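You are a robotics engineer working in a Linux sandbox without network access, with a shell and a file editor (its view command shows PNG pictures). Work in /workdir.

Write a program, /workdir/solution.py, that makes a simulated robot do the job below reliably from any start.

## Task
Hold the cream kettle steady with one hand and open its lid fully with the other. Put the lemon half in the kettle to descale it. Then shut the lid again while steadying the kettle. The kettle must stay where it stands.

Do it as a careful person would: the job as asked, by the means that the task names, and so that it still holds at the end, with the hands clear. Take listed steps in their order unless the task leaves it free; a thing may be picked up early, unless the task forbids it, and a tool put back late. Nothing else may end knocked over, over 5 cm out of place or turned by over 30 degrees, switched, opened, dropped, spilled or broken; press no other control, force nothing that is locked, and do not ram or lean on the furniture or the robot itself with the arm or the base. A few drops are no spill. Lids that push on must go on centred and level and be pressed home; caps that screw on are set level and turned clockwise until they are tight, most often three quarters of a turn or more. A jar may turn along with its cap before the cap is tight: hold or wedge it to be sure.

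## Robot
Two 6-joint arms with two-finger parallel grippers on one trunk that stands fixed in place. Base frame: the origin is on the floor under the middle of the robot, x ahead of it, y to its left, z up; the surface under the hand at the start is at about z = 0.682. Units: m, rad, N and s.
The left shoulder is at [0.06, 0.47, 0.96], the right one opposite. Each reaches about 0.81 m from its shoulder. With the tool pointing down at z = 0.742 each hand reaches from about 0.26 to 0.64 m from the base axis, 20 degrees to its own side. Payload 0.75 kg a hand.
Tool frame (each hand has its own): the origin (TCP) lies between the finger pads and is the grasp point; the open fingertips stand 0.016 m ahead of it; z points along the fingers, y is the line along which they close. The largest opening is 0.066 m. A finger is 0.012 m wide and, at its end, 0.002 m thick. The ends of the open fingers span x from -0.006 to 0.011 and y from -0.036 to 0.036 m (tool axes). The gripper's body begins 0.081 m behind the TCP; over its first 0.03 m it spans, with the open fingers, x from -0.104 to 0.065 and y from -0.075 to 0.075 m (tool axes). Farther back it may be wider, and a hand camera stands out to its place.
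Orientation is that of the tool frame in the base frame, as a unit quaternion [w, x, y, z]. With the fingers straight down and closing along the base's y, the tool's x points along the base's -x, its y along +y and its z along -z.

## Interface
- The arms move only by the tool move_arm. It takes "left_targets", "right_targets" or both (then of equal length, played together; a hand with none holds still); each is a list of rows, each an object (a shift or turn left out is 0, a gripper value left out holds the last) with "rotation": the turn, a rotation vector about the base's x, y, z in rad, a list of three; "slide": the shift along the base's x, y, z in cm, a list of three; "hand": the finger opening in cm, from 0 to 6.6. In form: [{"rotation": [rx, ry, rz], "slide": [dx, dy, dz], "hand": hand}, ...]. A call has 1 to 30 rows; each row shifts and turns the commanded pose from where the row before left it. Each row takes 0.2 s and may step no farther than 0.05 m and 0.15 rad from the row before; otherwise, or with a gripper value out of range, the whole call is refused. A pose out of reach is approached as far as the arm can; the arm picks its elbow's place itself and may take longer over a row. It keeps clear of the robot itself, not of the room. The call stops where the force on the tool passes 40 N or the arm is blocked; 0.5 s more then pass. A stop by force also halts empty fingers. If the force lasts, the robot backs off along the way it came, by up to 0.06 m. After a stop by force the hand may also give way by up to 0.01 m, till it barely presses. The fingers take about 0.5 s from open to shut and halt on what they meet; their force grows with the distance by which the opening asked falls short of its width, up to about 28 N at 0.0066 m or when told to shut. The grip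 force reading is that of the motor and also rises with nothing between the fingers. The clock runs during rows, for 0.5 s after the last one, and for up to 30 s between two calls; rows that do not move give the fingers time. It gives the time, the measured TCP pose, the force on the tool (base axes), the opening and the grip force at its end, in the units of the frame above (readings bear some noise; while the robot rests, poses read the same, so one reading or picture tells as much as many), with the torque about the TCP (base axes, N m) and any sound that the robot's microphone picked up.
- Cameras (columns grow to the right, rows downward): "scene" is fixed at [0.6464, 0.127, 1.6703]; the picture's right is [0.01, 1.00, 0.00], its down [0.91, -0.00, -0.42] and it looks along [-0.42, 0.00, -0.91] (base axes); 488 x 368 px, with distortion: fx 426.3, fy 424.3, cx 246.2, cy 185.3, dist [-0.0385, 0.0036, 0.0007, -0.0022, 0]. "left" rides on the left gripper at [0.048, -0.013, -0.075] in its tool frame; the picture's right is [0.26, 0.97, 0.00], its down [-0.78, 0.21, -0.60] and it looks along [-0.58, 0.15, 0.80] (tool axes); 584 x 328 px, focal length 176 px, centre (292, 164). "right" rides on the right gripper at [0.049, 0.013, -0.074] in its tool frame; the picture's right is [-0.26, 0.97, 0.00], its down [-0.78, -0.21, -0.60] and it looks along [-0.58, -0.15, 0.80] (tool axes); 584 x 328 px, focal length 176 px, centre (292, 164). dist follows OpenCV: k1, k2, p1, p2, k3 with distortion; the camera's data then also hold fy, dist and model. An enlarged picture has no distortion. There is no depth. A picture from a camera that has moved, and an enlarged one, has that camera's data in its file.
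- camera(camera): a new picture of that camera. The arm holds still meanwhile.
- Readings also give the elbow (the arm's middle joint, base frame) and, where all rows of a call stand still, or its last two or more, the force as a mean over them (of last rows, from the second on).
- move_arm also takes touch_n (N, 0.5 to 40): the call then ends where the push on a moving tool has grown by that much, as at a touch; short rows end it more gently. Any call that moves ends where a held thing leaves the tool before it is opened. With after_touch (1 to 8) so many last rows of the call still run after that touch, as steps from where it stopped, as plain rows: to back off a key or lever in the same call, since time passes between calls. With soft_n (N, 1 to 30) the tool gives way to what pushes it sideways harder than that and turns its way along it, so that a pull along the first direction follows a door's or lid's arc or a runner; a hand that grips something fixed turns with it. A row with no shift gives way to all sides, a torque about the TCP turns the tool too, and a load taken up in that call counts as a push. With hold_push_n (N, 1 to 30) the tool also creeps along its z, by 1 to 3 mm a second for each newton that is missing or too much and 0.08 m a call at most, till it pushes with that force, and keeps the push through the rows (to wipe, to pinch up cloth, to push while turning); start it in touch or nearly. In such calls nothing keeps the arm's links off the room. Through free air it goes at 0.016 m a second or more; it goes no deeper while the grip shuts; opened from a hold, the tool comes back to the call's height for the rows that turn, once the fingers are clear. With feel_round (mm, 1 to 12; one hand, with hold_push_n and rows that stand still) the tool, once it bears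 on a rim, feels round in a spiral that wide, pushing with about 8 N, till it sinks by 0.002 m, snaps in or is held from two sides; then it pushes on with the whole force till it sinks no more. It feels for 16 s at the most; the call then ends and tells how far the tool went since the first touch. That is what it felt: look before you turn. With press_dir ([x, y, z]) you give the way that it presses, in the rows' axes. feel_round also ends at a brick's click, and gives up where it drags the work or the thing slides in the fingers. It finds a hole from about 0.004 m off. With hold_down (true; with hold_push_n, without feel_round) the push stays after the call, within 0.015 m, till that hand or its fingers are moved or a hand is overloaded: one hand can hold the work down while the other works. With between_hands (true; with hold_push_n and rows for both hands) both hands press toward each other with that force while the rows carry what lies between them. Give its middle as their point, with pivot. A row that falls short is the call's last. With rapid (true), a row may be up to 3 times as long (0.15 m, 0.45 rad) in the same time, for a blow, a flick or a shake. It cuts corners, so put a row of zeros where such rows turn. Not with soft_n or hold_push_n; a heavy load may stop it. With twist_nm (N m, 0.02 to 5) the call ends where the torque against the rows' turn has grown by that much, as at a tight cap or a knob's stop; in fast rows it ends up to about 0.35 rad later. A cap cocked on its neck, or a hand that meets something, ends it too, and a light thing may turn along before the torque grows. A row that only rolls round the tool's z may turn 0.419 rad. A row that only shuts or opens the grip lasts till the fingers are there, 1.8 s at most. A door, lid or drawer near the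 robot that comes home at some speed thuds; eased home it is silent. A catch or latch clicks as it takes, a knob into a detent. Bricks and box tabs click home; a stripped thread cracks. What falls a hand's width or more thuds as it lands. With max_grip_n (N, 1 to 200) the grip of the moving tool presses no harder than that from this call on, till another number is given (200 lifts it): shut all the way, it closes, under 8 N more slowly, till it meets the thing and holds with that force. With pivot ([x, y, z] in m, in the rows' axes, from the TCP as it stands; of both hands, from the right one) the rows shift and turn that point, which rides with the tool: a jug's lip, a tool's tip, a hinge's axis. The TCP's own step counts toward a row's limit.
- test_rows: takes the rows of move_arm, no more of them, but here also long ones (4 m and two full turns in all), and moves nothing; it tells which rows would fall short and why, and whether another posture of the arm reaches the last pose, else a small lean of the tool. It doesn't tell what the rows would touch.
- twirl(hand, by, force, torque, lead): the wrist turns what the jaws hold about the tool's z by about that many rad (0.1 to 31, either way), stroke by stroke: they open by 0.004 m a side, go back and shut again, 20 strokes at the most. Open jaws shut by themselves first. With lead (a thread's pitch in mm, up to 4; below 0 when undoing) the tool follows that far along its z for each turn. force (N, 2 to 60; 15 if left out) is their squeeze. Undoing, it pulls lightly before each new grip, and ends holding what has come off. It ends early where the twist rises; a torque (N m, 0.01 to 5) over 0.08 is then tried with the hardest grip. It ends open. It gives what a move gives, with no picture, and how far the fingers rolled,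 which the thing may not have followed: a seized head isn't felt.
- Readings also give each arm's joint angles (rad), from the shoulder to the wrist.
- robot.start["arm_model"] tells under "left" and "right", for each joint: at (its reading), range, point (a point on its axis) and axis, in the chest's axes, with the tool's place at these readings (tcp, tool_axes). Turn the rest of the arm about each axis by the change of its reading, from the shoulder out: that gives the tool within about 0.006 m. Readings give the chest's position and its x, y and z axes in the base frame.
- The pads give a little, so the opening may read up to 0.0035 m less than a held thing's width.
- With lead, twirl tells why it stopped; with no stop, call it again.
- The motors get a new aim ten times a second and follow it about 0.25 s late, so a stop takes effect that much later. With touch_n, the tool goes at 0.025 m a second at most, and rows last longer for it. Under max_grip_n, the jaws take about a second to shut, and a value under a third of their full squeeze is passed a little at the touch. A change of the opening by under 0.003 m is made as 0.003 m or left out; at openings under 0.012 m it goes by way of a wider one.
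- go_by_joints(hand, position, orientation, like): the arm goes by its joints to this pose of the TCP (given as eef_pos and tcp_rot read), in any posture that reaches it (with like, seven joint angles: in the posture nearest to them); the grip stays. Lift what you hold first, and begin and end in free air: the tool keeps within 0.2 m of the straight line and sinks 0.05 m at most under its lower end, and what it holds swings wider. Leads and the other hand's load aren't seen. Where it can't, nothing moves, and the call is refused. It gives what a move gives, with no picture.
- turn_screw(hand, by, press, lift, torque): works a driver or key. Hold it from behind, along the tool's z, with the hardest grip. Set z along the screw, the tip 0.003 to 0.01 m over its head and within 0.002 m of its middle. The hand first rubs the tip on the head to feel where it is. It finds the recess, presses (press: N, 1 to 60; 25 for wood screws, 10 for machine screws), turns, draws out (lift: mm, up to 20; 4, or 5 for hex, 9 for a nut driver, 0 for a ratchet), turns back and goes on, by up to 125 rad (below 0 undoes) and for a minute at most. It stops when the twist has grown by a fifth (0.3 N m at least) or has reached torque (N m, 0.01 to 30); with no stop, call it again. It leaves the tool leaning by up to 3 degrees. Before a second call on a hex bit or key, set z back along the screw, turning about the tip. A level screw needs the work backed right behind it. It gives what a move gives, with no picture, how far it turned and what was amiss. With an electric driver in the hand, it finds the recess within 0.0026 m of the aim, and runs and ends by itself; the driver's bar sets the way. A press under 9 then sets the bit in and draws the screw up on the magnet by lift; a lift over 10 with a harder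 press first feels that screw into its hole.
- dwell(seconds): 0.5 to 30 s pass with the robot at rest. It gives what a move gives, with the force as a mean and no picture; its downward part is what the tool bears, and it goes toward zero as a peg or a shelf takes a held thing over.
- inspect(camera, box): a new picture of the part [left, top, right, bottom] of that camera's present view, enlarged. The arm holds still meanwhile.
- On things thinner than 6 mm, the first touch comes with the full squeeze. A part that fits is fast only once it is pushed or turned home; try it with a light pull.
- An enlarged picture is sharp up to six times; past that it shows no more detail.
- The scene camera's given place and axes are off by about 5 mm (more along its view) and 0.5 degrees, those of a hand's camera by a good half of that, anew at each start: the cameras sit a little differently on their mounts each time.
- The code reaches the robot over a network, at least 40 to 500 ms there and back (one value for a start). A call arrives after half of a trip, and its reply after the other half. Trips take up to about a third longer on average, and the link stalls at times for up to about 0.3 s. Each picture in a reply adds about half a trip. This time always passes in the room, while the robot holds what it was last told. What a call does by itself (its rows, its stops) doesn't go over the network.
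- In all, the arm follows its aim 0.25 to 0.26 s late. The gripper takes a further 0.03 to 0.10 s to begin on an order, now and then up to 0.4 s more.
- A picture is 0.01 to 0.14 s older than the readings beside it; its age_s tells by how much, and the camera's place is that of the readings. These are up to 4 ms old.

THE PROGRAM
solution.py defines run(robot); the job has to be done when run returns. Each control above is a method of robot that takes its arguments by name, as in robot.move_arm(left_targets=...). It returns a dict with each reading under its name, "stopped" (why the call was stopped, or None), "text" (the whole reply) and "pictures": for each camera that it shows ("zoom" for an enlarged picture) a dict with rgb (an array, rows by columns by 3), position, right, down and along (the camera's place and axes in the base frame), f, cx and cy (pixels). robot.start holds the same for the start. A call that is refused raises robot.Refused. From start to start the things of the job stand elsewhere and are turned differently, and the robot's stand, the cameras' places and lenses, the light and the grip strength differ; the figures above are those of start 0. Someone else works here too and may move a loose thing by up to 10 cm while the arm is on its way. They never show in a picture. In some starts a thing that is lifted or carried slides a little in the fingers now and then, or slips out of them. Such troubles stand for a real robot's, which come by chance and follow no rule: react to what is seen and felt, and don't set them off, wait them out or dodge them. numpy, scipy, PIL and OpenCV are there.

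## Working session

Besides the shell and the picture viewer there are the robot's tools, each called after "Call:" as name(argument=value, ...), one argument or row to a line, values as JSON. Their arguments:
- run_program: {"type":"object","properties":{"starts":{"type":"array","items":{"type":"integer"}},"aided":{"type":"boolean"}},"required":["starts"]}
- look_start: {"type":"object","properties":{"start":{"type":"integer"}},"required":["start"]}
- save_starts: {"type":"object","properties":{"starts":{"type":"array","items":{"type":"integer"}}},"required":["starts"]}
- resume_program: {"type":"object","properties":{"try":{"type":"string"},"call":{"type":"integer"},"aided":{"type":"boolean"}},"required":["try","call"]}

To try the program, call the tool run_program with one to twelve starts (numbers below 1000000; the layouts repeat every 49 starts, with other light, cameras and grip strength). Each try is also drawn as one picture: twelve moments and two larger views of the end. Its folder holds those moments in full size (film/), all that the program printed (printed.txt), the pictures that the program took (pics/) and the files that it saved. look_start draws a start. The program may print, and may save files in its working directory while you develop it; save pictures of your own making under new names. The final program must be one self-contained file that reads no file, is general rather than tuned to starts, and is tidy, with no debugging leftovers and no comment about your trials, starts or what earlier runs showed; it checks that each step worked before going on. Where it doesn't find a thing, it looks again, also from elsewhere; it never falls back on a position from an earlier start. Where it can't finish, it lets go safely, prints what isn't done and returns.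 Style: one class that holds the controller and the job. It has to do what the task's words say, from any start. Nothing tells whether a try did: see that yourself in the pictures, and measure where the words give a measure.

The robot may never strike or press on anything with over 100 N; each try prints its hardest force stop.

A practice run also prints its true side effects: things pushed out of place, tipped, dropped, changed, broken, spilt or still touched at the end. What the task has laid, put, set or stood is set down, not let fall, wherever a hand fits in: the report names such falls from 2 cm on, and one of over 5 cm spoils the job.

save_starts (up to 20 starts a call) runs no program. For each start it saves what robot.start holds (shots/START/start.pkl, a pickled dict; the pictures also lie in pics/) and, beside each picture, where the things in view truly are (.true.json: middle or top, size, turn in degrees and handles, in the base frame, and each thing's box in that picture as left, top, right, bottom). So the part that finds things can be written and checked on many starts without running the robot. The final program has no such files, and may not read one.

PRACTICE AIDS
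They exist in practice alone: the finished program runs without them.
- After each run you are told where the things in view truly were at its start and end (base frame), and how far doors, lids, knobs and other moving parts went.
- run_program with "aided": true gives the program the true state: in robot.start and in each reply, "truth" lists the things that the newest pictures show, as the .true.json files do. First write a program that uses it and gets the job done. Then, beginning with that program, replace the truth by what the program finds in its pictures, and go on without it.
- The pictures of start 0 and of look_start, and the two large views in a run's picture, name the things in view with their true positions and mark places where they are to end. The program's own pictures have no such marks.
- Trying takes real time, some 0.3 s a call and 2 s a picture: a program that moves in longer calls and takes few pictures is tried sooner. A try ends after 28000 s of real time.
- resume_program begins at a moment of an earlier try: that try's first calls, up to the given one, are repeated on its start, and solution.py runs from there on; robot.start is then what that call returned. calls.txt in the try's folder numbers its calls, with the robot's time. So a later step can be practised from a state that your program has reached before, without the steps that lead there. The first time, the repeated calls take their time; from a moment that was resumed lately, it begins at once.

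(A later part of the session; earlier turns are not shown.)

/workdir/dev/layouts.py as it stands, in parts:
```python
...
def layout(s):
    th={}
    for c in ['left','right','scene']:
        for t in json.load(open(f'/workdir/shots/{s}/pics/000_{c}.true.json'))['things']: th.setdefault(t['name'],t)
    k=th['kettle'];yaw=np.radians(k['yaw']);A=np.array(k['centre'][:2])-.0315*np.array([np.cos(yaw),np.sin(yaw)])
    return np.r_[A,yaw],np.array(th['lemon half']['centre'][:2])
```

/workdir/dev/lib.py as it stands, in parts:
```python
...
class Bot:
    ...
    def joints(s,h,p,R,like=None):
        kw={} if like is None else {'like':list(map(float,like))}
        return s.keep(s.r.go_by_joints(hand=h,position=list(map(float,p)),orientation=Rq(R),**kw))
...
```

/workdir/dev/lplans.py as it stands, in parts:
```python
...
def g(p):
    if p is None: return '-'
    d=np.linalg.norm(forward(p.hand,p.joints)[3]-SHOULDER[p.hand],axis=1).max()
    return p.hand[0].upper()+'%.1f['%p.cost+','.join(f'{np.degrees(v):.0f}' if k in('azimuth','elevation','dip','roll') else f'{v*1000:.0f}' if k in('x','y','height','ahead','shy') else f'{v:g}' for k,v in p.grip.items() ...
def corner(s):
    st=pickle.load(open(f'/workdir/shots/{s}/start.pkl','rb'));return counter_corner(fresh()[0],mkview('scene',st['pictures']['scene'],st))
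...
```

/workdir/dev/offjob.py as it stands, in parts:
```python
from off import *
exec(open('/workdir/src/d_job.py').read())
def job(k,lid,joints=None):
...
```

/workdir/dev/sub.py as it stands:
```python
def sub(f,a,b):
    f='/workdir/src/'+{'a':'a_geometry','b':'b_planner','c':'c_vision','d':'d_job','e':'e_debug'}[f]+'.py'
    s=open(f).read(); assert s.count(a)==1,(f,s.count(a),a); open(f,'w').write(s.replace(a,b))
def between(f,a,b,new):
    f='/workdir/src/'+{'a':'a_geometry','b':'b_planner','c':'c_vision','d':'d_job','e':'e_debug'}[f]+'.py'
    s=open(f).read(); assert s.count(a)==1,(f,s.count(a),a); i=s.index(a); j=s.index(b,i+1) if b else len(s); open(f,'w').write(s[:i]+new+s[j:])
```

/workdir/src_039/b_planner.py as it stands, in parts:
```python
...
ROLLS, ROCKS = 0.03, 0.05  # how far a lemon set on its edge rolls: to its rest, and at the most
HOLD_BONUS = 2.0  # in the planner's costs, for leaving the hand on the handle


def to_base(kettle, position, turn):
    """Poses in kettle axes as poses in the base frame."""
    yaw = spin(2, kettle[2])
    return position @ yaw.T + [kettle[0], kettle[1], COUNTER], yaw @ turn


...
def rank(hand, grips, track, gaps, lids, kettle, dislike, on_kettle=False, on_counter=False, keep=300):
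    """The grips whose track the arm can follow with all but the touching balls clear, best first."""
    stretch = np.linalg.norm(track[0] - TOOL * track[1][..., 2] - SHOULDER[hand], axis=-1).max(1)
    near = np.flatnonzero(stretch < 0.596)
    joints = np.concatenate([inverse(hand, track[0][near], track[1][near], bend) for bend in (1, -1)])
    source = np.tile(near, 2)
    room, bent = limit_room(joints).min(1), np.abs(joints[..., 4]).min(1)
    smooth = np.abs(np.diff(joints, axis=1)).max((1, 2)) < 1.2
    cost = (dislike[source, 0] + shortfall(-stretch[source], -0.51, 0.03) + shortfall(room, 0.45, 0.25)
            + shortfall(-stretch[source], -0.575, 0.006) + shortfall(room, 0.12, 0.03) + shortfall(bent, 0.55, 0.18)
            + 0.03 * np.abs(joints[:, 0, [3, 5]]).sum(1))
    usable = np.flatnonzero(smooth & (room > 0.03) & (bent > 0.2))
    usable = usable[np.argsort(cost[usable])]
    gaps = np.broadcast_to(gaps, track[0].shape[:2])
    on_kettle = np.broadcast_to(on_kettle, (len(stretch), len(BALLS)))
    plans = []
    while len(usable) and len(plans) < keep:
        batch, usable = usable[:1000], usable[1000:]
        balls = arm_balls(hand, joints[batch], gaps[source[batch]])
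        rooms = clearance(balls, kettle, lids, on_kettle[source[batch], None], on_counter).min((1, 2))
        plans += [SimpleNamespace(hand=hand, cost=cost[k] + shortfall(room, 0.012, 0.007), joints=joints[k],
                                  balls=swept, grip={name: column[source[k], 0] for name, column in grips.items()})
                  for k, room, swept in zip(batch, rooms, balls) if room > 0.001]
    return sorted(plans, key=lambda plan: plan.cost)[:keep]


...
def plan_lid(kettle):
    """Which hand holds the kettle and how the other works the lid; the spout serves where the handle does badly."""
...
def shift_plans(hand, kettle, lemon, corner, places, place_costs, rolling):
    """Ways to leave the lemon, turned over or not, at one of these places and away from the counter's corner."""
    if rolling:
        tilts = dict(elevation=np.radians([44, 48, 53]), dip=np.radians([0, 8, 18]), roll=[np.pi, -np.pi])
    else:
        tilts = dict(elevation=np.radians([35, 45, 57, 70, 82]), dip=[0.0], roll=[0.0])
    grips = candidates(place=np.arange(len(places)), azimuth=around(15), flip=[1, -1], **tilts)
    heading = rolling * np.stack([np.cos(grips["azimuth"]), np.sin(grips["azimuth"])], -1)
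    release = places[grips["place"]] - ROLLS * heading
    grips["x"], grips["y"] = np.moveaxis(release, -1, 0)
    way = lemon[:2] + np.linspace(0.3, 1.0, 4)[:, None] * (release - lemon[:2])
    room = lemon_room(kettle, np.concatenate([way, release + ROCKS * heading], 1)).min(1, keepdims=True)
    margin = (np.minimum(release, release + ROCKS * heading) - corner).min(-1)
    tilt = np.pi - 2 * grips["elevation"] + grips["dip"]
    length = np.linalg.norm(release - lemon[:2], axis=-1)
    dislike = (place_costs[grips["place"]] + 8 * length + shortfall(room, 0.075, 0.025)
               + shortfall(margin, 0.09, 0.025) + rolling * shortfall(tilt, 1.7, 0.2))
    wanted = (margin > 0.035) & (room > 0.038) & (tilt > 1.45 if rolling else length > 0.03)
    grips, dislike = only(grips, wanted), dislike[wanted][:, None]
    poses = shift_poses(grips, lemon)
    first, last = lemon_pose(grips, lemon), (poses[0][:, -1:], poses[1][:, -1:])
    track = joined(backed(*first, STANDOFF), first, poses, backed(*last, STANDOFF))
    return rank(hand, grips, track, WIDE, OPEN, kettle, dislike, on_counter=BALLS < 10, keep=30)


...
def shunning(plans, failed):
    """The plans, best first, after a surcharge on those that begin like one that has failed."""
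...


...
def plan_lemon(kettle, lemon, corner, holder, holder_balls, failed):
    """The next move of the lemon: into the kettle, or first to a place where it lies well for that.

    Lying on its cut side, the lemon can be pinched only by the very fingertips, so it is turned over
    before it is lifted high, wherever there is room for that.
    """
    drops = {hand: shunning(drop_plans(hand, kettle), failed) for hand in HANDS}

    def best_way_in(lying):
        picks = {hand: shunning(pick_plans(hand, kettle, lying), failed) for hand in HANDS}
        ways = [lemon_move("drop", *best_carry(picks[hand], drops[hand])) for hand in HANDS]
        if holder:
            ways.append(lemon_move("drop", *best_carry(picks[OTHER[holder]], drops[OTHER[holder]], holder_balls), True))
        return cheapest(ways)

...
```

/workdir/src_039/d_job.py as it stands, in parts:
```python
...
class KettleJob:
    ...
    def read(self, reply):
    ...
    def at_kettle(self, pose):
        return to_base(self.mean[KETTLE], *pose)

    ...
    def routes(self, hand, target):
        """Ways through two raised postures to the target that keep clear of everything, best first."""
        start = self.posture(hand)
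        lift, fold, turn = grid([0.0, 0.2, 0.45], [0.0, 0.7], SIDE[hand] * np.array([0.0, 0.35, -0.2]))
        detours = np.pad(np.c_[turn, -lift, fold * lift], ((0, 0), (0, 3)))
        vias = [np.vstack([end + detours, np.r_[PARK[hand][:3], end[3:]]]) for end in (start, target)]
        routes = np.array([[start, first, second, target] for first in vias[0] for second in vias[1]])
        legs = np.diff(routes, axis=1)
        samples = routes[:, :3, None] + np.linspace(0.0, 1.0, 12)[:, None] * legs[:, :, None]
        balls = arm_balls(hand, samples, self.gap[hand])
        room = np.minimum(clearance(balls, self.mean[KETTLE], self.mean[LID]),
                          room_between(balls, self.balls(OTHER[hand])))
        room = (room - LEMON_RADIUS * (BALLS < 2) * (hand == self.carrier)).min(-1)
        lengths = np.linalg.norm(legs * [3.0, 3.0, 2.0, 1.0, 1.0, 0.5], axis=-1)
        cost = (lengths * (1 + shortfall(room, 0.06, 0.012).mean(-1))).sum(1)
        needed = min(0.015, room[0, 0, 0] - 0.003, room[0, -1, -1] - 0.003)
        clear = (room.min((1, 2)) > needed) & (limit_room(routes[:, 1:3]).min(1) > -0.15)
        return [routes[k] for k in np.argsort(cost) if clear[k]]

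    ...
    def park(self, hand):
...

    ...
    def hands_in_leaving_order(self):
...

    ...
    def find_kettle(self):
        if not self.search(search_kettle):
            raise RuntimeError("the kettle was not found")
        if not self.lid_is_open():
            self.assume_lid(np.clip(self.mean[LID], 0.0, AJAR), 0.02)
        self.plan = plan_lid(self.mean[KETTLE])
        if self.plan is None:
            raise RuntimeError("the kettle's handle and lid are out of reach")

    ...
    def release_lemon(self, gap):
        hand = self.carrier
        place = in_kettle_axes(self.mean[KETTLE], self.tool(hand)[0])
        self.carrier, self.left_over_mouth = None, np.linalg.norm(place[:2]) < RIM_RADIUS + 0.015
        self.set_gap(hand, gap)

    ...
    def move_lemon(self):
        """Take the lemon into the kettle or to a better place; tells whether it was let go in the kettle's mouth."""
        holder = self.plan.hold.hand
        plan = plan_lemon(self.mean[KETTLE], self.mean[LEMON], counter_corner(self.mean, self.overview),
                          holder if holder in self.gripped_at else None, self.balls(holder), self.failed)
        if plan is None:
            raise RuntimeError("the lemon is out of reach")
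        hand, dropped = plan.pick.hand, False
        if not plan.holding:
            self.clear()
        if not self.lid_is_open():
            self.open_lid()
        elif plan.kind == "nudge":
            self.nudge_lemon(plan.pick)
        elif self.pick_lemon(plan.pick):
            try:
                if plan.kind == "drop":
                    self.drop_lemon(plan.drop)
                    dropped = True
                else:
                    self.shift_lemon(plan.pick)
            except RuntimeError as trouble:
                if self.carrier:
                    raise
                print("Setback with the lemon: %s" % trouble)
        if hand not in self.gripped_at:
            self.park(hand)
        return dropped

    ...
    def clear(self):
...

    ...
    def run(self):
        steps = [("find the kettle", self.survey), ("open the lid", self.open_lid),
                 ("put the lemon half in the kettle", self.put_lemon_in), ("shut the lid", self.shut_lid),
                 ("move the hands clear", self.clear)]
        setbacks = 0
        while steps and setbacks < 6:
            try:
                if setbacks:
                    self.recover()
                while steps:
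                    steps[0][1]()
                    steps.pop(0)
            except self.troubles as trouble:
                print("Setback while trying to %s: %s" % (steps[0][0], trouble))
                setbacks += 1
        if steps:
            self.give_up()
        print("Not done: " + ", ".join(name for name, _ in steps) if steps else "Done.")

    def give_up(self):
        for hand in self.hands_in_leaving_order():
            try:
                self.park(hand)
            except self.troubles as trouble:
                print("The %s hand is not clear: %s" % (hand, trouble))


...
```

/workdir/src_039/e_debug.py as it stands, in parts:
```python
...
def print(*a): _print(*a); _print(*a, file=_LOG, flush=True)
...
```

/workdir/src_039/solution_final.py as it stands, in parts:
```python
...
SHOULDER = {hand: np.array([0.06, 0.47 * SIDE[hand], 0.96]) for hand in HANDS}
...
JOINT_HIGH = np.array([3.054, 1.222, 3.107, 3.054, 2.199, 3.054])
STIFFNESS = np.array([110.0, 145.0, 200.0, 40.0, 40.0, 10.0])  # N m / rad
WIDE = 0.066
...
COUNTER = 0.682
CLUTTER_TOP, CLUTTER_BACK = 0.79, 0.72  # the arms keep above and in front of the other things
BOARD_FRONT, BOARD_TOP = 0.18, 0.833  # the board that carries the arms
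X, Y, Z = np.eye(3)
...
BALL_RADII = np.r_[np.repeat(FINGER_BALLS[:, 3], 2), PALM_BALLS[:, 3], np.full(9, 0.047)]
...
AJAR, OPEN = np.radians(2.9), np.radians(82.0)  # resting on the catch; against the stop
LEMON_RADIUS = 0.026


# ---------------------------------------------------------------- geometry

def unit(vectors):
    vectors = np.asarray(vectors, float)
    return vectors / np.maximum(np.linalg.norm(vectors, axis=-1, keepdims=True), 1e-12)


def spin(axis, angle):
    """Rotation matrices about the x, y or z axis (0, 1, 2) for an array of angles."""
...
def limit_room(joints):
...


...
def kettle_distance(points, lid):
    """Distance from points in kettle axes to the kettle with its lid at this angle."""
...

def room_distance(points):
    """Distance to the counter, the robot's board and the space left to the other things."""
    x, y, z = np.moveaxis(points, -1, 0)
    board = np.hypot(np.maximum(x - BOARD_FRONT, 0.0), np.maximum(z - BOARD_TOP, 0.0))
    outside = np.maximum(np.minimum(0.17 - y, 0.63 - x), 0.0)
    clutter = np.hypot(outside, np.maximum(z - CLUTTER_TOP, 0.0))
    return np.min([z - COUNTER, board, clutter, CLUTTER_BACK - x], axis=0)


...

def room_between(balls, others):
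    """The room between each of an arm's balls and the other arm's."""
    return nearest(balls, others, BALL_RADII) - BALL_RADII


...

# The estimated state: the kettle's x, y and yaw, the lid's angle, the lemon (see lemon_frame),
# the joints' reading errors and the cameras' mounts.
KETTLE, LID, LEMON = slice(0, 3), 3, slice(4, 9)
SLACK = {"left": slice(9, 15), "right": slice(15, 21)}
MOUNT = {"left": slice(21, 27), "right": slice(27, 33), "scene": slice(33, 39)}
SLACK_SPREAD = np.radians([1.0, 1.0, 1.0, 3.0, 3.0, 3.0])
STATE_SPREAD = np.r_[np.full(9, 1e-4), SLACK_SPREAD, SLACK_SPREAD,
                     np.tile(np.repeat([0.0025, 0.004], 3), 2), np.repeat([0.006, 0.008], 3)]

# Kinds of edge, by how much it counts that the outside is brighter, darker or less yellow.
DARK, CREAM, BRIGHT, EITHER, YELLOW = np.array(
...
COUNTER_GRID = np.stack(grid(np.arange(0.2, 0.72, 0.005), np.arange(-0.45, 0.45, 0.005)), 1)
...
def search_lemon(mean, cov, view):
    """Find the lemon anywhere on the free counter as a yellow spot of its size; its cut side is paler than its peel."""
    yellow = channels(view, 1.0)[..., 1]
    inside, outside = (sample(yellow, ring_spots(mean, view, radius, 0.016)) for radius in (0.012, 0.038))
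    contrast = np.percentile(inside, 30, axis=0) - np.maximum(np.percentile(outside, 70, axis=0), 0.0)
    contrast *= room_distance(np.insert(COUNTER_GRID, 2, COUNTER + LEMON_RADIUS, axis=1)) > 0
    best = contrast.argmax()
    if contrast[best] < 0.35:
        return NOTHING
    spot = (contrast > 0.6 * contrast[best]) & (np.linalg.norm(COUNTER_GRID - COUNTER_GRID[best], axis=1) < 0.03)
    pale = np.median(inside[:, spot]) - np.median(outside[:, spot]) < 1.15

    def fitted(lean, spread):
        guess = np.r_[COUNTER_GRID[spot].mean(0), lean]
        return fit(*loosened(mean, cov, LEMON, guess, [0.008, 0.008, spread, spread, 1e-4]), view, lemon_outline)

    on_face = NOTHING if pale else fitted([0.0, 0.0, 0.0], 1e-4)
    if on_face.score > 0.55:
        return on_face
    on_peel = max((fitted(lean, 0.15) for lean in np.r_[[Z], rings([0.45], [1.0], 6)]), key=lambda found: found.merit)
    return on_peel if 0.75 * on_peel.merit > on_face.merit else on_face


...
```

```bash
cd /workdir
cd dev; cat > e1.py <<'E'
from sub import *
import re
sub('a','''CLUTTER_TOP, CLUTTER_BACK = 0.79, 0.72  # the arms keep above and in front of the other things
''','''CLUTTER_FRONT, CLUTTER_SIDE = 0.63, 0.17  # beyond this x or y the arms keep above the other things
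CLUTTER_TOP, CLUTTER_BACK = 0.79, 0.72
''')
sub('a','''STIFFNESS = np''','''SAG = np.array([0.0, 0.045, 0.0, 0.0, 0.0, 0.0])  # how far the weight takes a stretched arm past its command
STIFFNESS = np''')
sub('c','''# The estimated state: the kettle's x, y and yaw, the lid's angle, the lemon (see lemon_frame),
# the joints' reading errors and the cameras' mounts.
KETTLE, LID, LEMON = slice(0, 3), 3, slice(4, 9)
SLACK = {"left": slice(9, 15), "right": slice(15, 21)}
MOUNT = {"left": slice(21, 27), "right": slice(27, 33), "scene": slice(33, 39)}
SLACK_SPREAD = np.radians([1.0, 1.0, 1.0, 3.0, 3.0, 3.0])
STATE_SPREAD = np.r_[np.full(9, 1e-4), SLACK_SPREAD, SLACK_SPREAD,
                     np.tile(np.repeat([0.0025, 0.004], 3), 2), np.repeat([0.006, 0.008], 3)]

''','')
sub('a','''LEMON_RADIUS = 0.026
''','''LEMON_RADIUS = 0.026

# The estimated state: the kettle's x, y and yaw, the lid's angle, the lemon (see lemon_frame),
# the joints' reading errors and the cameras' mounts.
KETTLE, LID, LEMON = slice(0, 3), 3, slice(4, 9)
SLACK = {"left": slice(9, 15), "right": slice(15, 21)}
MOUNT = {"left": slice(21, 27), "right": slice(27, 33), "scene": slice(33, 39)}
SLACK_SPREAD = np.radians([1.0, 1.0, 1.0, 3.0, 3.0, 3.0])
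STATE_SPREAD = np.r_[np.full(9, 1e-4), SLACK_SPREAD, SLACK_SPREAD,
                     np.tile(np.repeat([0.0025, 0.004], 3), 2), np.repeat([0.006, 0.008], 3)]
''')
between('a','def room_distance(points):','def room_between','''def room_distance(state, points):
    """Distance to the counter, the robot's board and the space left to the other things, which is beyond the lemon."""
    x, y, z = np.moveaxis(points, -1, 0)
    board = np.hypot(np.maximum(x - BOARD_FRONT, 0.0), np.maximum(z - BOARD_TOP, 0.0))
    front = max(CLUTTER_FRONT, state[LEMON][0] + 2 * LEMON_RADIUS)
    outside = np.maximum(np.minimum(CLUTTER_SIDE - y, front - x), 0.0)
    clutter = np.hypot(outside, np.maximum(z - CLUTTER_TOP, 0.0))
    return np.min([z - COUNTER, board, clutter, CLUTTER_BACK - x], axis=0)


def in_kettle_axes(state, points):
    """Points of the base frame in the kettle's axes."""
    x, y, yaw = state[KETTLE]
    return (points - [x, y, COUNTER]) @ spin(2, yaw)


def clearance(balls, state, lid, on_kettle=False, on_counter=False):
    """The room between each of an arm's balls and the kettle or the furniture, but for those meant to touch."""
    from_kettle = kettle_distance(in_kettle_axes(state, balls), np.asarray(lid)[..., None])
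    return np.minimum(from_kettle + on_kettle, room_distance(state, balls) + on_counter) - BALL_RADII


''')
sub('b','''    yaw = spin(2, kettle[2])
    return position @ yaw.T + [kettle[0], kettle[1], COUNTER], yaw @ turn''','''    x, y, yaw = state[KETTLE]
    return position @ spin(2, yaw).T + [x, y, COUNTER], spin(2, yaw) @ turn''')
f='/workdir/src/b_planner.py'; s=open(f).read()
s=re.sub(r'(?<=[(] )kettle(?=[,)])|(?<=\()kettle(?=[,)])|(?<=, )kettle(?=[,)])','state',s); open(f,'w').write(s)
sub('b','''            + 0.03 * np.abs(joints[:, 0, [3, 5]]).sum(1))
    usable = np.flatnonzero(smooth & (room > 0.03) & (bent > 0.2))''','''            + 0.03 * np.abs(joints[:, 0, [3, 5]]).sum(1) + LAST_RESORT * (room < 0.03))
    usable = np.flatnonzero(smooth & (limit_room(joints - SAG).min(1) > 0.03) & (bent > 0.2))''')
sub('b','''HOLD_BONUS = 2.0  # in the planner's costs, for leaving the hand on the handle
''','''HOLD_BONUS = 2.0  # in the planner's costs, for leaving the hand on the handle
LAST_RESORT = 100.0  # the cost of taking a joint to the end of its range
''')
sub('b','''def plan_lemon(state, lemon, corner, holder, holder_balls, failed):''','''def plan_lemon(state, corner, holder, holder_balls, failed):''')
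sub('b','''    drops = {hand: shunning(''','''    lemon = state[LEMON]
    drops = {hand: shunning(''')
sub('b','elevation=np.radians([35, 45, 57, 70, 82])','elevation=np.radians([30, 35, 45, 57, 70, 82])')
sub('c','''    contrast *= room_distance(np.insert(COUNTER_GRID, 2, COUNTER + LEMON_RADIUS, axis=1)) > 0
''','''    contrast *= (COUNTER_GRID < [CLUTTER_FRONT + 2 * LEMON_RADIUS, CLUTTER_SIDE]).all(1)
''')
f='/workdir/src/d_job.py'; s=open(f).read()
for a in('to_base(self.mean[KETTLE]','clearance(balls, self.mean[KETTLE]','plan_lid(self.mean[KETTLE]','in_kettle_axes(self.mean[KETTLE]'):
    assert s.count(a)==1; s=s.replace(a,a.replace('[KETTLE]',''))
open(f,'w').write(s)
sub('d','plan_lemon(self.mean[KETTLE], self.mean[LEMON], counter','plan_lemon(self.mean, counter')
sub('d','''self.put_lemon_in), ("shut the lid", self.shut_lid),
                 ("move the hands clear", self.clear)]''','''self.put_lemon_in), ("shut the lid", self.shut_lid)]''')
sub('d','''        if steps:
            self.give_up()
        print("Not done: " + ", ".join(name for name, _ in steps) if steps else "Done.")

    def give_up(self):
        for hand in self.hands_in_leaving_order():
            try:
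                self.park(hand)
            except self.troubles as trouble:
                print("The %s hand is not clear: %s" % (hand, trouble))
''','''        undone = [name for name, _ in steps]
        undone += ["move the %s hand clear" % hand for hand in self.hands_in_leaving_order() if not self.withdraw(hand)]
        print("Not done: " + ", ".join(undone) if undone else "Done.")

    def withdraw(self, hand):
        """Tells whether the hand got clear."""
        for _ in range(3):
            try:
                self.park(hand)
                return True
            except self.troubles as trouble:
                print("Setback while moving the %s hand clear: %s" % (hand, trouble))
        return False
''')
E
python e1.py; cd ..; ./build.sh; grep -n "kettle[,)\[]" src/b_planner.py | grep -v on_kettle; diff <(sed 's/\bkettle\b/state/g' src_039/b_planner.py) <(sed 's/\bkettle\b/state/g' src/b_planner.py) | grep '^>' | cut -c1-130; awk 'length>120{print FILENAME": "FNR}' src/[a-d]*.py
cd dev; cat > t_far.py <<'E'
from lplans import *
k,l0=layout(38);C=corner(38)
for ang,ds in((38,(.685,.697,.705,.712)),(25,(.64,.665))):
  for d in ds:
    l=SHOULDER['right'][:2]+d*np.array([np.cos(np.radians(ang)),np.sin(np.radians(ang))]);t=time.time()
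    P=plan_lemon(np.r_[k,OPEN,l,0,0,0],C,None,None,[]); print(d,l,P and (P.kind,round(P.cost,1),g(P.pick),'sh %.3f'%P.pick.joints[:,1].max()),'%.0fs'%(time.time()-t),flush=True)
E
OMP_NUM_THREADS=1 python t_far.py
```

```text
355:    """A "drop" into the kettle, a "shift" or a "nudge", with the other hand holding the kettle or parked."""
364:    """The next move of the lemon: into the kettle, or first to a place where it lies well for that.
> LAST_RESORT = 100.0  # the cost of taking a joint to the end of its range
>     x, y, yaw = state[KETTLE]
>     return position @ spin(2, yaw).T + [x, y, COUNTER], spin(2, yaw) @ turn
>             + 0.03 * np.abs(joints[:, 0, [3, 5]]).sum(1) + LAST_RESORT * (room < 0.03))
>     usable = np.flatnonzero(smooth & (limit_room(joints - SAG).min(1) > 0.03) & (bent > 0.2))
>         tilts = dict(elevation=np.radians([30, 35, 45, 57, 70, 82]), dip=[0.0], roll=[0.0])
> def plan_lemon(state, corner, holder, holder_balls, failed):
>     lemon = state[LEMON]
0.685 [ 0.6   -0.048] ('drop', np.float64(61.8), 'R18.3[230,44,1]556', 'sh 1.189') 6s
0.697 [ 0.609 -0.041] ('drop', np.float64(175.1), 'R131.5[230,44,1]568', 'sh 1.235') 5s
0.705 [ 0.616 -0.036] None 5s
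0.712 [ 0.621 -0.032] None 5s
0.64 [ 0.64 -0.2 ] ('shift', np.float64(14.1), 'R14.1[180,1,44,0,180,524,-166]525', 'sh 1.090') 6s
0.665 [ 0.663 -0.189] ('shift', np.float64(19.5), 'R19.5[195,-1,53,18,-180,553,-128]551', 'sh 1.137') 6s
```

```bash
cd /workdir && ls && ls src src_039 dev | head -150 && wc -l src/* && diff -r src src_039 | head -500
```

```text
build.sh
dev
log.txt
pics
runs
shots
solution.py
src
src_019
src_023
src_028
src_029
src_031
src_035
src_036
src_038
src_039
start0
dev:
__pycache__
brief.py
combos.py
drift.py
e1.py
errm.py
exp_lemon.py
fing.pkl
fing.py
fitall.py
fits.pkl
frees.py
fric.py
fric2.py
fric3.py
ims.pkl
job.py
kin.py
layouts.py
lem.py
lemons.py
lib.py
liddata.pkl
lidfit.py
lidfit2.py
list.py
log.txt
lowers.py
lplans.py
m1.png
m2.png
mont.py
off.py
offjob.py
ov.py
plans.py
presses.py
proof.py
rec.py
recs.py
rect.py
rect2.py
relief.py
shape.pkl
shape.py
sub.py
sysid.py
t_cov.py
t_cut.py
t_cut2.py
t_edge.py
t_far.py
t_fk.py
t_gap.py
t_hand.py
t_hi.py
t_hold.py
t_in.py
t_l.py
t_lead.py
t_lid.py
t_lt.py
t_map.py
t_mem.py
t_moved.py
t_mv2.py
t_mv3.py
t_null.py
t_open.py
t_open2.py
t_p.py
t_r.py
t_r2.py
t_ref.py
t_relay.py
t_route.py
t_scene.py
t_sl.py
t_sp.py
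t_sw.py
t_why.py
t_y.py
t_y2.py
tau.py
views.py
vis.py
x_spout.py

src:
a_geometry.py
b_planner.py
c_vision.py
d_job.py
e_debug.py

src_039:
a_geometry.py
b_planner.py
c_vision.py
d_job.py
e_debug.py
solution_final.py
  263 src/a_geometry.py
  401 src/b_planner.py
  351 src/c_vision.py
  696 src/d_job.py
   73 src/e_debug.py
 1784 total
diff -r src/a_geometry.py src_039/a_geometry.py
29d28
< SAG = np.array([0.0, 0.045, 0.0, 0.0, 0.0, 0.0])  # how far the weight takes a stretched arm past its command
34,35c33
< CLUTTER_FRONT, CLUTTER_SIDE = 0.63, 0.17  # beyond this x or y the arms keep above the other things
< CLUTTER_TOP, CLUTTER_BACK = 0.79, 0.72
---
> CLUTTER_TOP, CLUTTER_BACK = 0.79, 0.72  # the arms keep above and in front of the other things
71,79d68
< # The estimated state: the kettle's x, y and yaw, the lid's angle, the lemon (see lemon_frame),
< # the joints' reading errors and the cameras' mounts.
< KETTLE, LID, LEMON = slice(0, 3), 3, slice(4, 9)
< SLACK = {"left": slice(9, 15), "right": slice(15, 21)}
< MOUNT = {"left": slice(21, 27), "right": slice(27, 33), "scene": slice(33, 39)}
< SLACK_SPREAD = np.radians([1.0, 1.0, 1.0, 3.0, 3.0, 3.0])
< STATE_SPREAD = np.r_[np.full(9, 1e-4), SLACK_SPREAD, SLACK_SPREAD,
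<                      np.tile(np.repeat([0.0025, 0.004], 3), 2), np.repeat([0.006, 0.008], 3)]
< 
233,234c222,223
< def room_distance(state, points):
<     """Distance to the counter, the robot's board and the space left to the other things, which is beyond the lemon."""
---
> def room_distance(points):
>     """Distance to the counter, the robot's board and the space left to the other things."""
237,238c226
<     front = max(CLUTTER_FRONT, state[LEMON][0] + 2 * LEMON_RADIUS)
<     outside = np.maximum(np.minimum(CLUTTER_SIDE - y, front - x), 0.0)
---
>     outside = np.maximum(np.minimum(0.17 - y, 0.63 - x), 0.0)
243,246c231,233
< def in_kettle_axes(state, points):
<     """Points of the base frame in the kettle's axes."""
<     x, y, yaw = state[KETTLE]
<     return (points - [x, y, COUNTER]) @ spin(2, yaw)
---
> def in_kettle_axes(kettle, points):
>     """Points of the base frame in the axes of a kettle given by its x, y and yaw."""
>     return (points - [kettle[0], kettle[1], COUNTER]) @ spin(2, kettle[2])
249c236
< def clearance(balls, state, lid, on_kettle=False, on_counter=False):
---
> def clearance(balls, kettle, lid, on_kettle=False, on_counter=False):
251,252c238,239
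<     from_kettle = kettle_distance(in_kettle_axes(state, balls), np.asarray(lid)[..., None])
<     return np.minimum(from_kettle + on_kettle, room_distance(state, balls) + on_counter) - BALL_RADII
---
>     from_kettle = kettle_distance(in_kettle_axes(kettle, balls), np.asarray(lid)[..., None])
>     return np.minimum(from_kettle + on_kettle, room_distance(balls) + on_counter) - BALL_RADII
diff -r src/b_planner.py src_039/b_planner.py
20d19
< LAST_RESORT = 100.0  # the cost of taking a joint to the end of its range
23c22
< def to_base(state, position, turn):
---
> def to_base(kettle, position, turn):
25,26c24,25
<     x, y, yaw = state[KETTLE]
<     return position @ spin(2, yaw).T + [x, y, COUNTER], spin(2, yaw) @ turn
---
>     yaw = spin(2, kettle[2])
>     return position @ yaw.T + [kettle[0], kettle[1], COUNTER], yaw @ turn
130c129
< def rank(hand, grips, track, gaps, lids, state, dislike, on_kettle=False, on_counter=False, keep=300):
---
> def rank(hand, grips, track, gaps, lids, kettle, dislike, on_kettle=False, on_counter=False, keep=300):
140,141c139,140
<             + 0.03 * np.abs(joints[:, 0, [3, 5]]).sum(1) + LAST_RESORT * (room < 0.03))
<     usable = np.flatnonzero(smooth & (limit_room(joints - SAG).min(1) > 0.03) & (bent > 0.2))
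---
>             + 0.03 * np.abs(joints[:, 0, [3, 5]]).sum(1))
>     usable = np.flatnonzero(smooth & (room > 0.03) & (bent > 0.2))
149c148
<         rooms = clearance(balls, state, lids, on_kettle[source[batch], None], on_counter).min((1, 2))
---
>         rooms = clearance(balls, kettle, lids, on_kettle[source[batch], None], on_counter).min((1, 2))
156c155
< def handle_plans(hand, state):
---
> def handle_plans(hand, kettle):
168c167
<     return rank(hand, grips, to_base(state, *joined(track)), gaps, lids, state, dislike, BALLS < 2, keep=600)
---
>     return rank(hand, grips, to_base(kettle, *joined(track)), gaps, lids, kettle, dislike, BALLS < 2, keep=600)
171c170
< def spout_plans(hand, state):
---
> def spout_plans(hand, kettle):
175c174
<     return rank(hand, grips, to_base(state, *joined(track)), gaps, 0.0, state, np.zeros((2, 1)), BALLS < 14)
---
>     return rank(hand, grips, to_base(kettle, *joined(track)), gaps, 0.0, kettle, np.zeros((2, 1)), BALLS < 14)
178c177
< def knob_plans(hand, state, sweep):
---
> def knob_plans(hand, kettle, sweep):
192c191
<     return rank(hand, grips, to_base(state, *track), KNOB_GAP, np.r_[0.0, lids, sweep], state, dislike, BALLS < 6)
---
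>     return rank(hand, grips, to_base(kettle, *track), KNOB_GAP, np.r_[0.0, lids, sweep], kettle, dislike, BALLS < 6)
205c204
< def fork_plans(hand, state):
---
> def fork_plans(hand, kettle):
207c206
<     toward = in_kettle_axes(state, SHOULDER[hand])
---
>     toward = in_kettle_axes(kettle, SHOULDER[hand])
230c229
<     return rank(hand, grips, to_base(state, *track), gaps, lids, state, dislike, lower_finger)
---
>     return rank(hand, grips, to_base(kettle, *track), gaps, lids, kettle, dislike, lower_finger)
233c232
< def pick_plans(hand, state, lemon):
---
> def pick_plans(hand, kettle, lemon):
239c238
<     return rank(hand, grips, track, WIDE, OPEN, state, dislike, on_counter=BALLS < 6)
---
>     return rank(hand, grips, track, WIDE, OPEN, kettle, dislike, on_counter=BALLS < 6)
242c241
< def drop_plans(hand, state):
---
> def drop_plans(hand, kettle):
250c249
<     return rank(hand, grips, to_base(state, *track), DROP_GAP, OPEN, state, dislike, keep=1000)
---
>     return rank(hand, grips, to_base(kettle, *track), DROP_GAP, OPEN, kettle, dislike, keep=1000)
281c280
< def plan_lid(state):
---
> def plan_lid(kettle):
284c283
<     ways = {hand: ([knob_plans(hand, state, OPEN)], [knob_plans(hand, state, UNLATCHED), fork_plans(hand, state)])
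---
>     ways = {hand: ([knob_plans(hand, kettle, OPEN)], [knob_plans(hand, kettle, UNLATCHED), fork_plans(hand, kettle)])
289c288
<         for hold in hold_plans("left", state) + hold_plans("right", state):
---
>         for hold in hold_plans("left", kettle) + hold_plans("right", kettle):
301c300
< def lemon_room(state, places):
---
> def lemon_room(kettle, places):
304c303
<     return kettle_distance(in_kettle_axes(state, points), OPEN)
---
>     return kettle_distance(in_kettle_axes(kettle, points), OPEN)
307c306
< def shift_plans(hand, state, lemon, corner, places, place_costs, rolling):
---
> def shift_plans(hand, kettle, lemon, corner, places, place_costs, rolling):
312c311
<         tilts = dict(elevation=np.radians([30, 35, 45, 57, 70, 82]), dip=[0.0], roll=[0.0])
---
>         tilts = dict(elevation=np.radians([35, 45, 57, 70, 82]), dip=[0.0], roll=[0.0])
318c317
<     room = lemon_room(state, np.concatenate([way, release + ROCKS * heading], 1)).min(1, keepdims=True)
---
>     room = lemon_room(kettle, np.concatenate([way, release + ROCKS * heading], 1)).min(1, keepdims=True)
329c328
<     return rank(hand, grips, track, WIDE, OPEN, state, dislike, on_counter=BALLS < 10, keep=30)
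---
>     return rank(hand, grips, track, WIDE, OPEN, kettle, dislike, on_counter=BALLS < 10, keep=30)
332c331
< def nudge_plans(hand, state, lemon):
---
> def nudge_plans(hand, kettle, lemon):
338c337
<     plans = rank(hand, grips, track, NUDGE_GAP, OPEN, state, 0.5 * (grips["flip"] < 0), on_counter=BALLS < 6, keep=60)
---
>     plans = rank(hand, grips, track, NUDGE_GAP, OPEN, kettle, 0.5 * (grips["flip"] < 0), on_counter=BALLS < 6, keep=60)
341c340
<         picks = pick_plans(hand, state, np.r_[pushed, lemon[2:]])
---
>         picks = pick_plans(hand, kettle, np.r_[pushed, lemon[2:]])
363c362
< def plan_lemon(state, corner, holder, holder_balls, failed):
---
> def plan_lemon(kettle, lemon, corner, holder, holder_balls, failed):
369,370c368
<     lemon = state[LEMON]
<     drops = {hand: shunning(drop_plans(hand, state), failed) for hand in HANDS}
---
>     drops = {hand: shunning(drop_plans(hand, kettle), failed) for hand in HANDS}
373c371
<         picks = {hand: shunning(pick_plans(hand, state, lying), failed) for hand in HANDS}
---
>         picks = {hand: shunning(pick_plans(hand, kettle, lying), failed) for hand in HANDS}
384c382
<         places = places[lemon_room(state, places) > 0.048]
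---
>         places = places[lemon_room(kettle, places) > 0.048]
391c389
<                 plans = shift_plans(hand, state, lemon, corner, places, costs + surcharge, rolling)
---
>                 plans = shift_plans(hand, kettle, lemon, corner, places, costs + surcharge, rolling)
398c396
<                   for hand in HANDS for plan in shunning(nudge_plans(hand, state, lemon), failed)]
---
>                   for hand in HANDS for plan in shunning(nudge_plans(hand, kettle, lemon), failed)]
diff -r src/c_vision.py src_039/c_vision.py
2a3,11
> # The estimated state: the kettle's x, y and yaw, the lid's angle, the lemon (see lemon_frame),
> # the joints' reading errors and the cameras' mounts.
> KETTLE, LID, LEMON = slice(0, 3), 3, slice(4, 9)
> SLACK = {"left": slice(9, 15), "right": slice(15, 21)}
> MOUNT = {"left": slice(21, 27), "right": slice(27, 33), "scene": slice(33, 39)}
> SLACK_SPREAD = np.radians([1.0, 1.0, 1.0, 3.0, 3.0, 3.0])
> STATE_SPREAD = np.r_[np.full(9, 1e-4), SLACK_SPREAD, SLACK_SPREAD,
>                      np.tile(np.repeat([0.0025, 0.004], 3), 2), np.repeat([0.006, 0.008], 3)]
> 
320c329
<     contrast *= (COUNTER_GRID < [CLUTTER_FRONT + 2 * LEMON_RADIUS, CLUTTER_SIDE]).all(1)
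---
>     contrast *= room_distance(np.insert(COUNTER_GRID, 2, COUNTER + LEMON_RADIUS, axis=1)) > 0
diff -r src/d_job.py src_039/d_job.py
83c83
<         return to_base(self.mean, *pose)
---
>         return to_base(self.mean[KETTLE], *pose)
188c188
<         room = np.minimum(clearance(balls, self.mean, self.mean[LID]),
---
>         room = np.minimum(clearance(balls, self.mean[KETTLE], self.mean[LID]),
391c391
<         self.plan = plan_lid(self.mean)
---
>         self.plan = plan_lid(self.mean[KETTLE])
526c526
<         place = in_kettle_axes(self.mean, self.tool(hand)[0])
---
>         place = in_kettle_axes(self.mean[KETTLE], self.tool(hand)[0])
569c569
<         plan = plan_lemon(self.mean, counter_corner(self.mean, self.overview),
---
>         plan = plan_lemon(self.mean[KETTLE], self.mean[LEMON], counter_corner(self.mean, self.overview),
668c668,669
<                  ("put the lemon half in the kettle", self.put_lemon_in), ("shut the lid", self.shut_lid)]
---
>                  ("put the lemon half in the kettle", self.put_lemon_in), ("shut the lid", self.shut_lid),
>                  ("move the hands clear", self.clear)]
680,682c681,683
<         undone = [name for name, _ in steps]
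<         undone += ["move the %s hand clear" % hand for hand in self.hands_in_leaving_order() if not self.withdraw(hand)]
<         print("Not done: " + ", ".join(undone) if undone else "Done.")
---
>         if steps:
>             self.give_up()
>         print("Not done: " + ", ".join(name for name, _ in steps) if steps else "Done.")
684,686c685,686
<     def withdraw(self, hand):
<         """Tells whether the hand got clear."""
<         for _ in range(3):
---
>     def give_up(self):
>         for hand in self.hands_in_leaving_order():
689d688
<                 return True
691,692c690
<                 print("Setback while moving the %s hand clear: %s" % (hand, trouble))
<         return False
---
>                 print("The %s hand is not clear: %s" % (hand, trouble))
Only in src_039: solution_final.py
```

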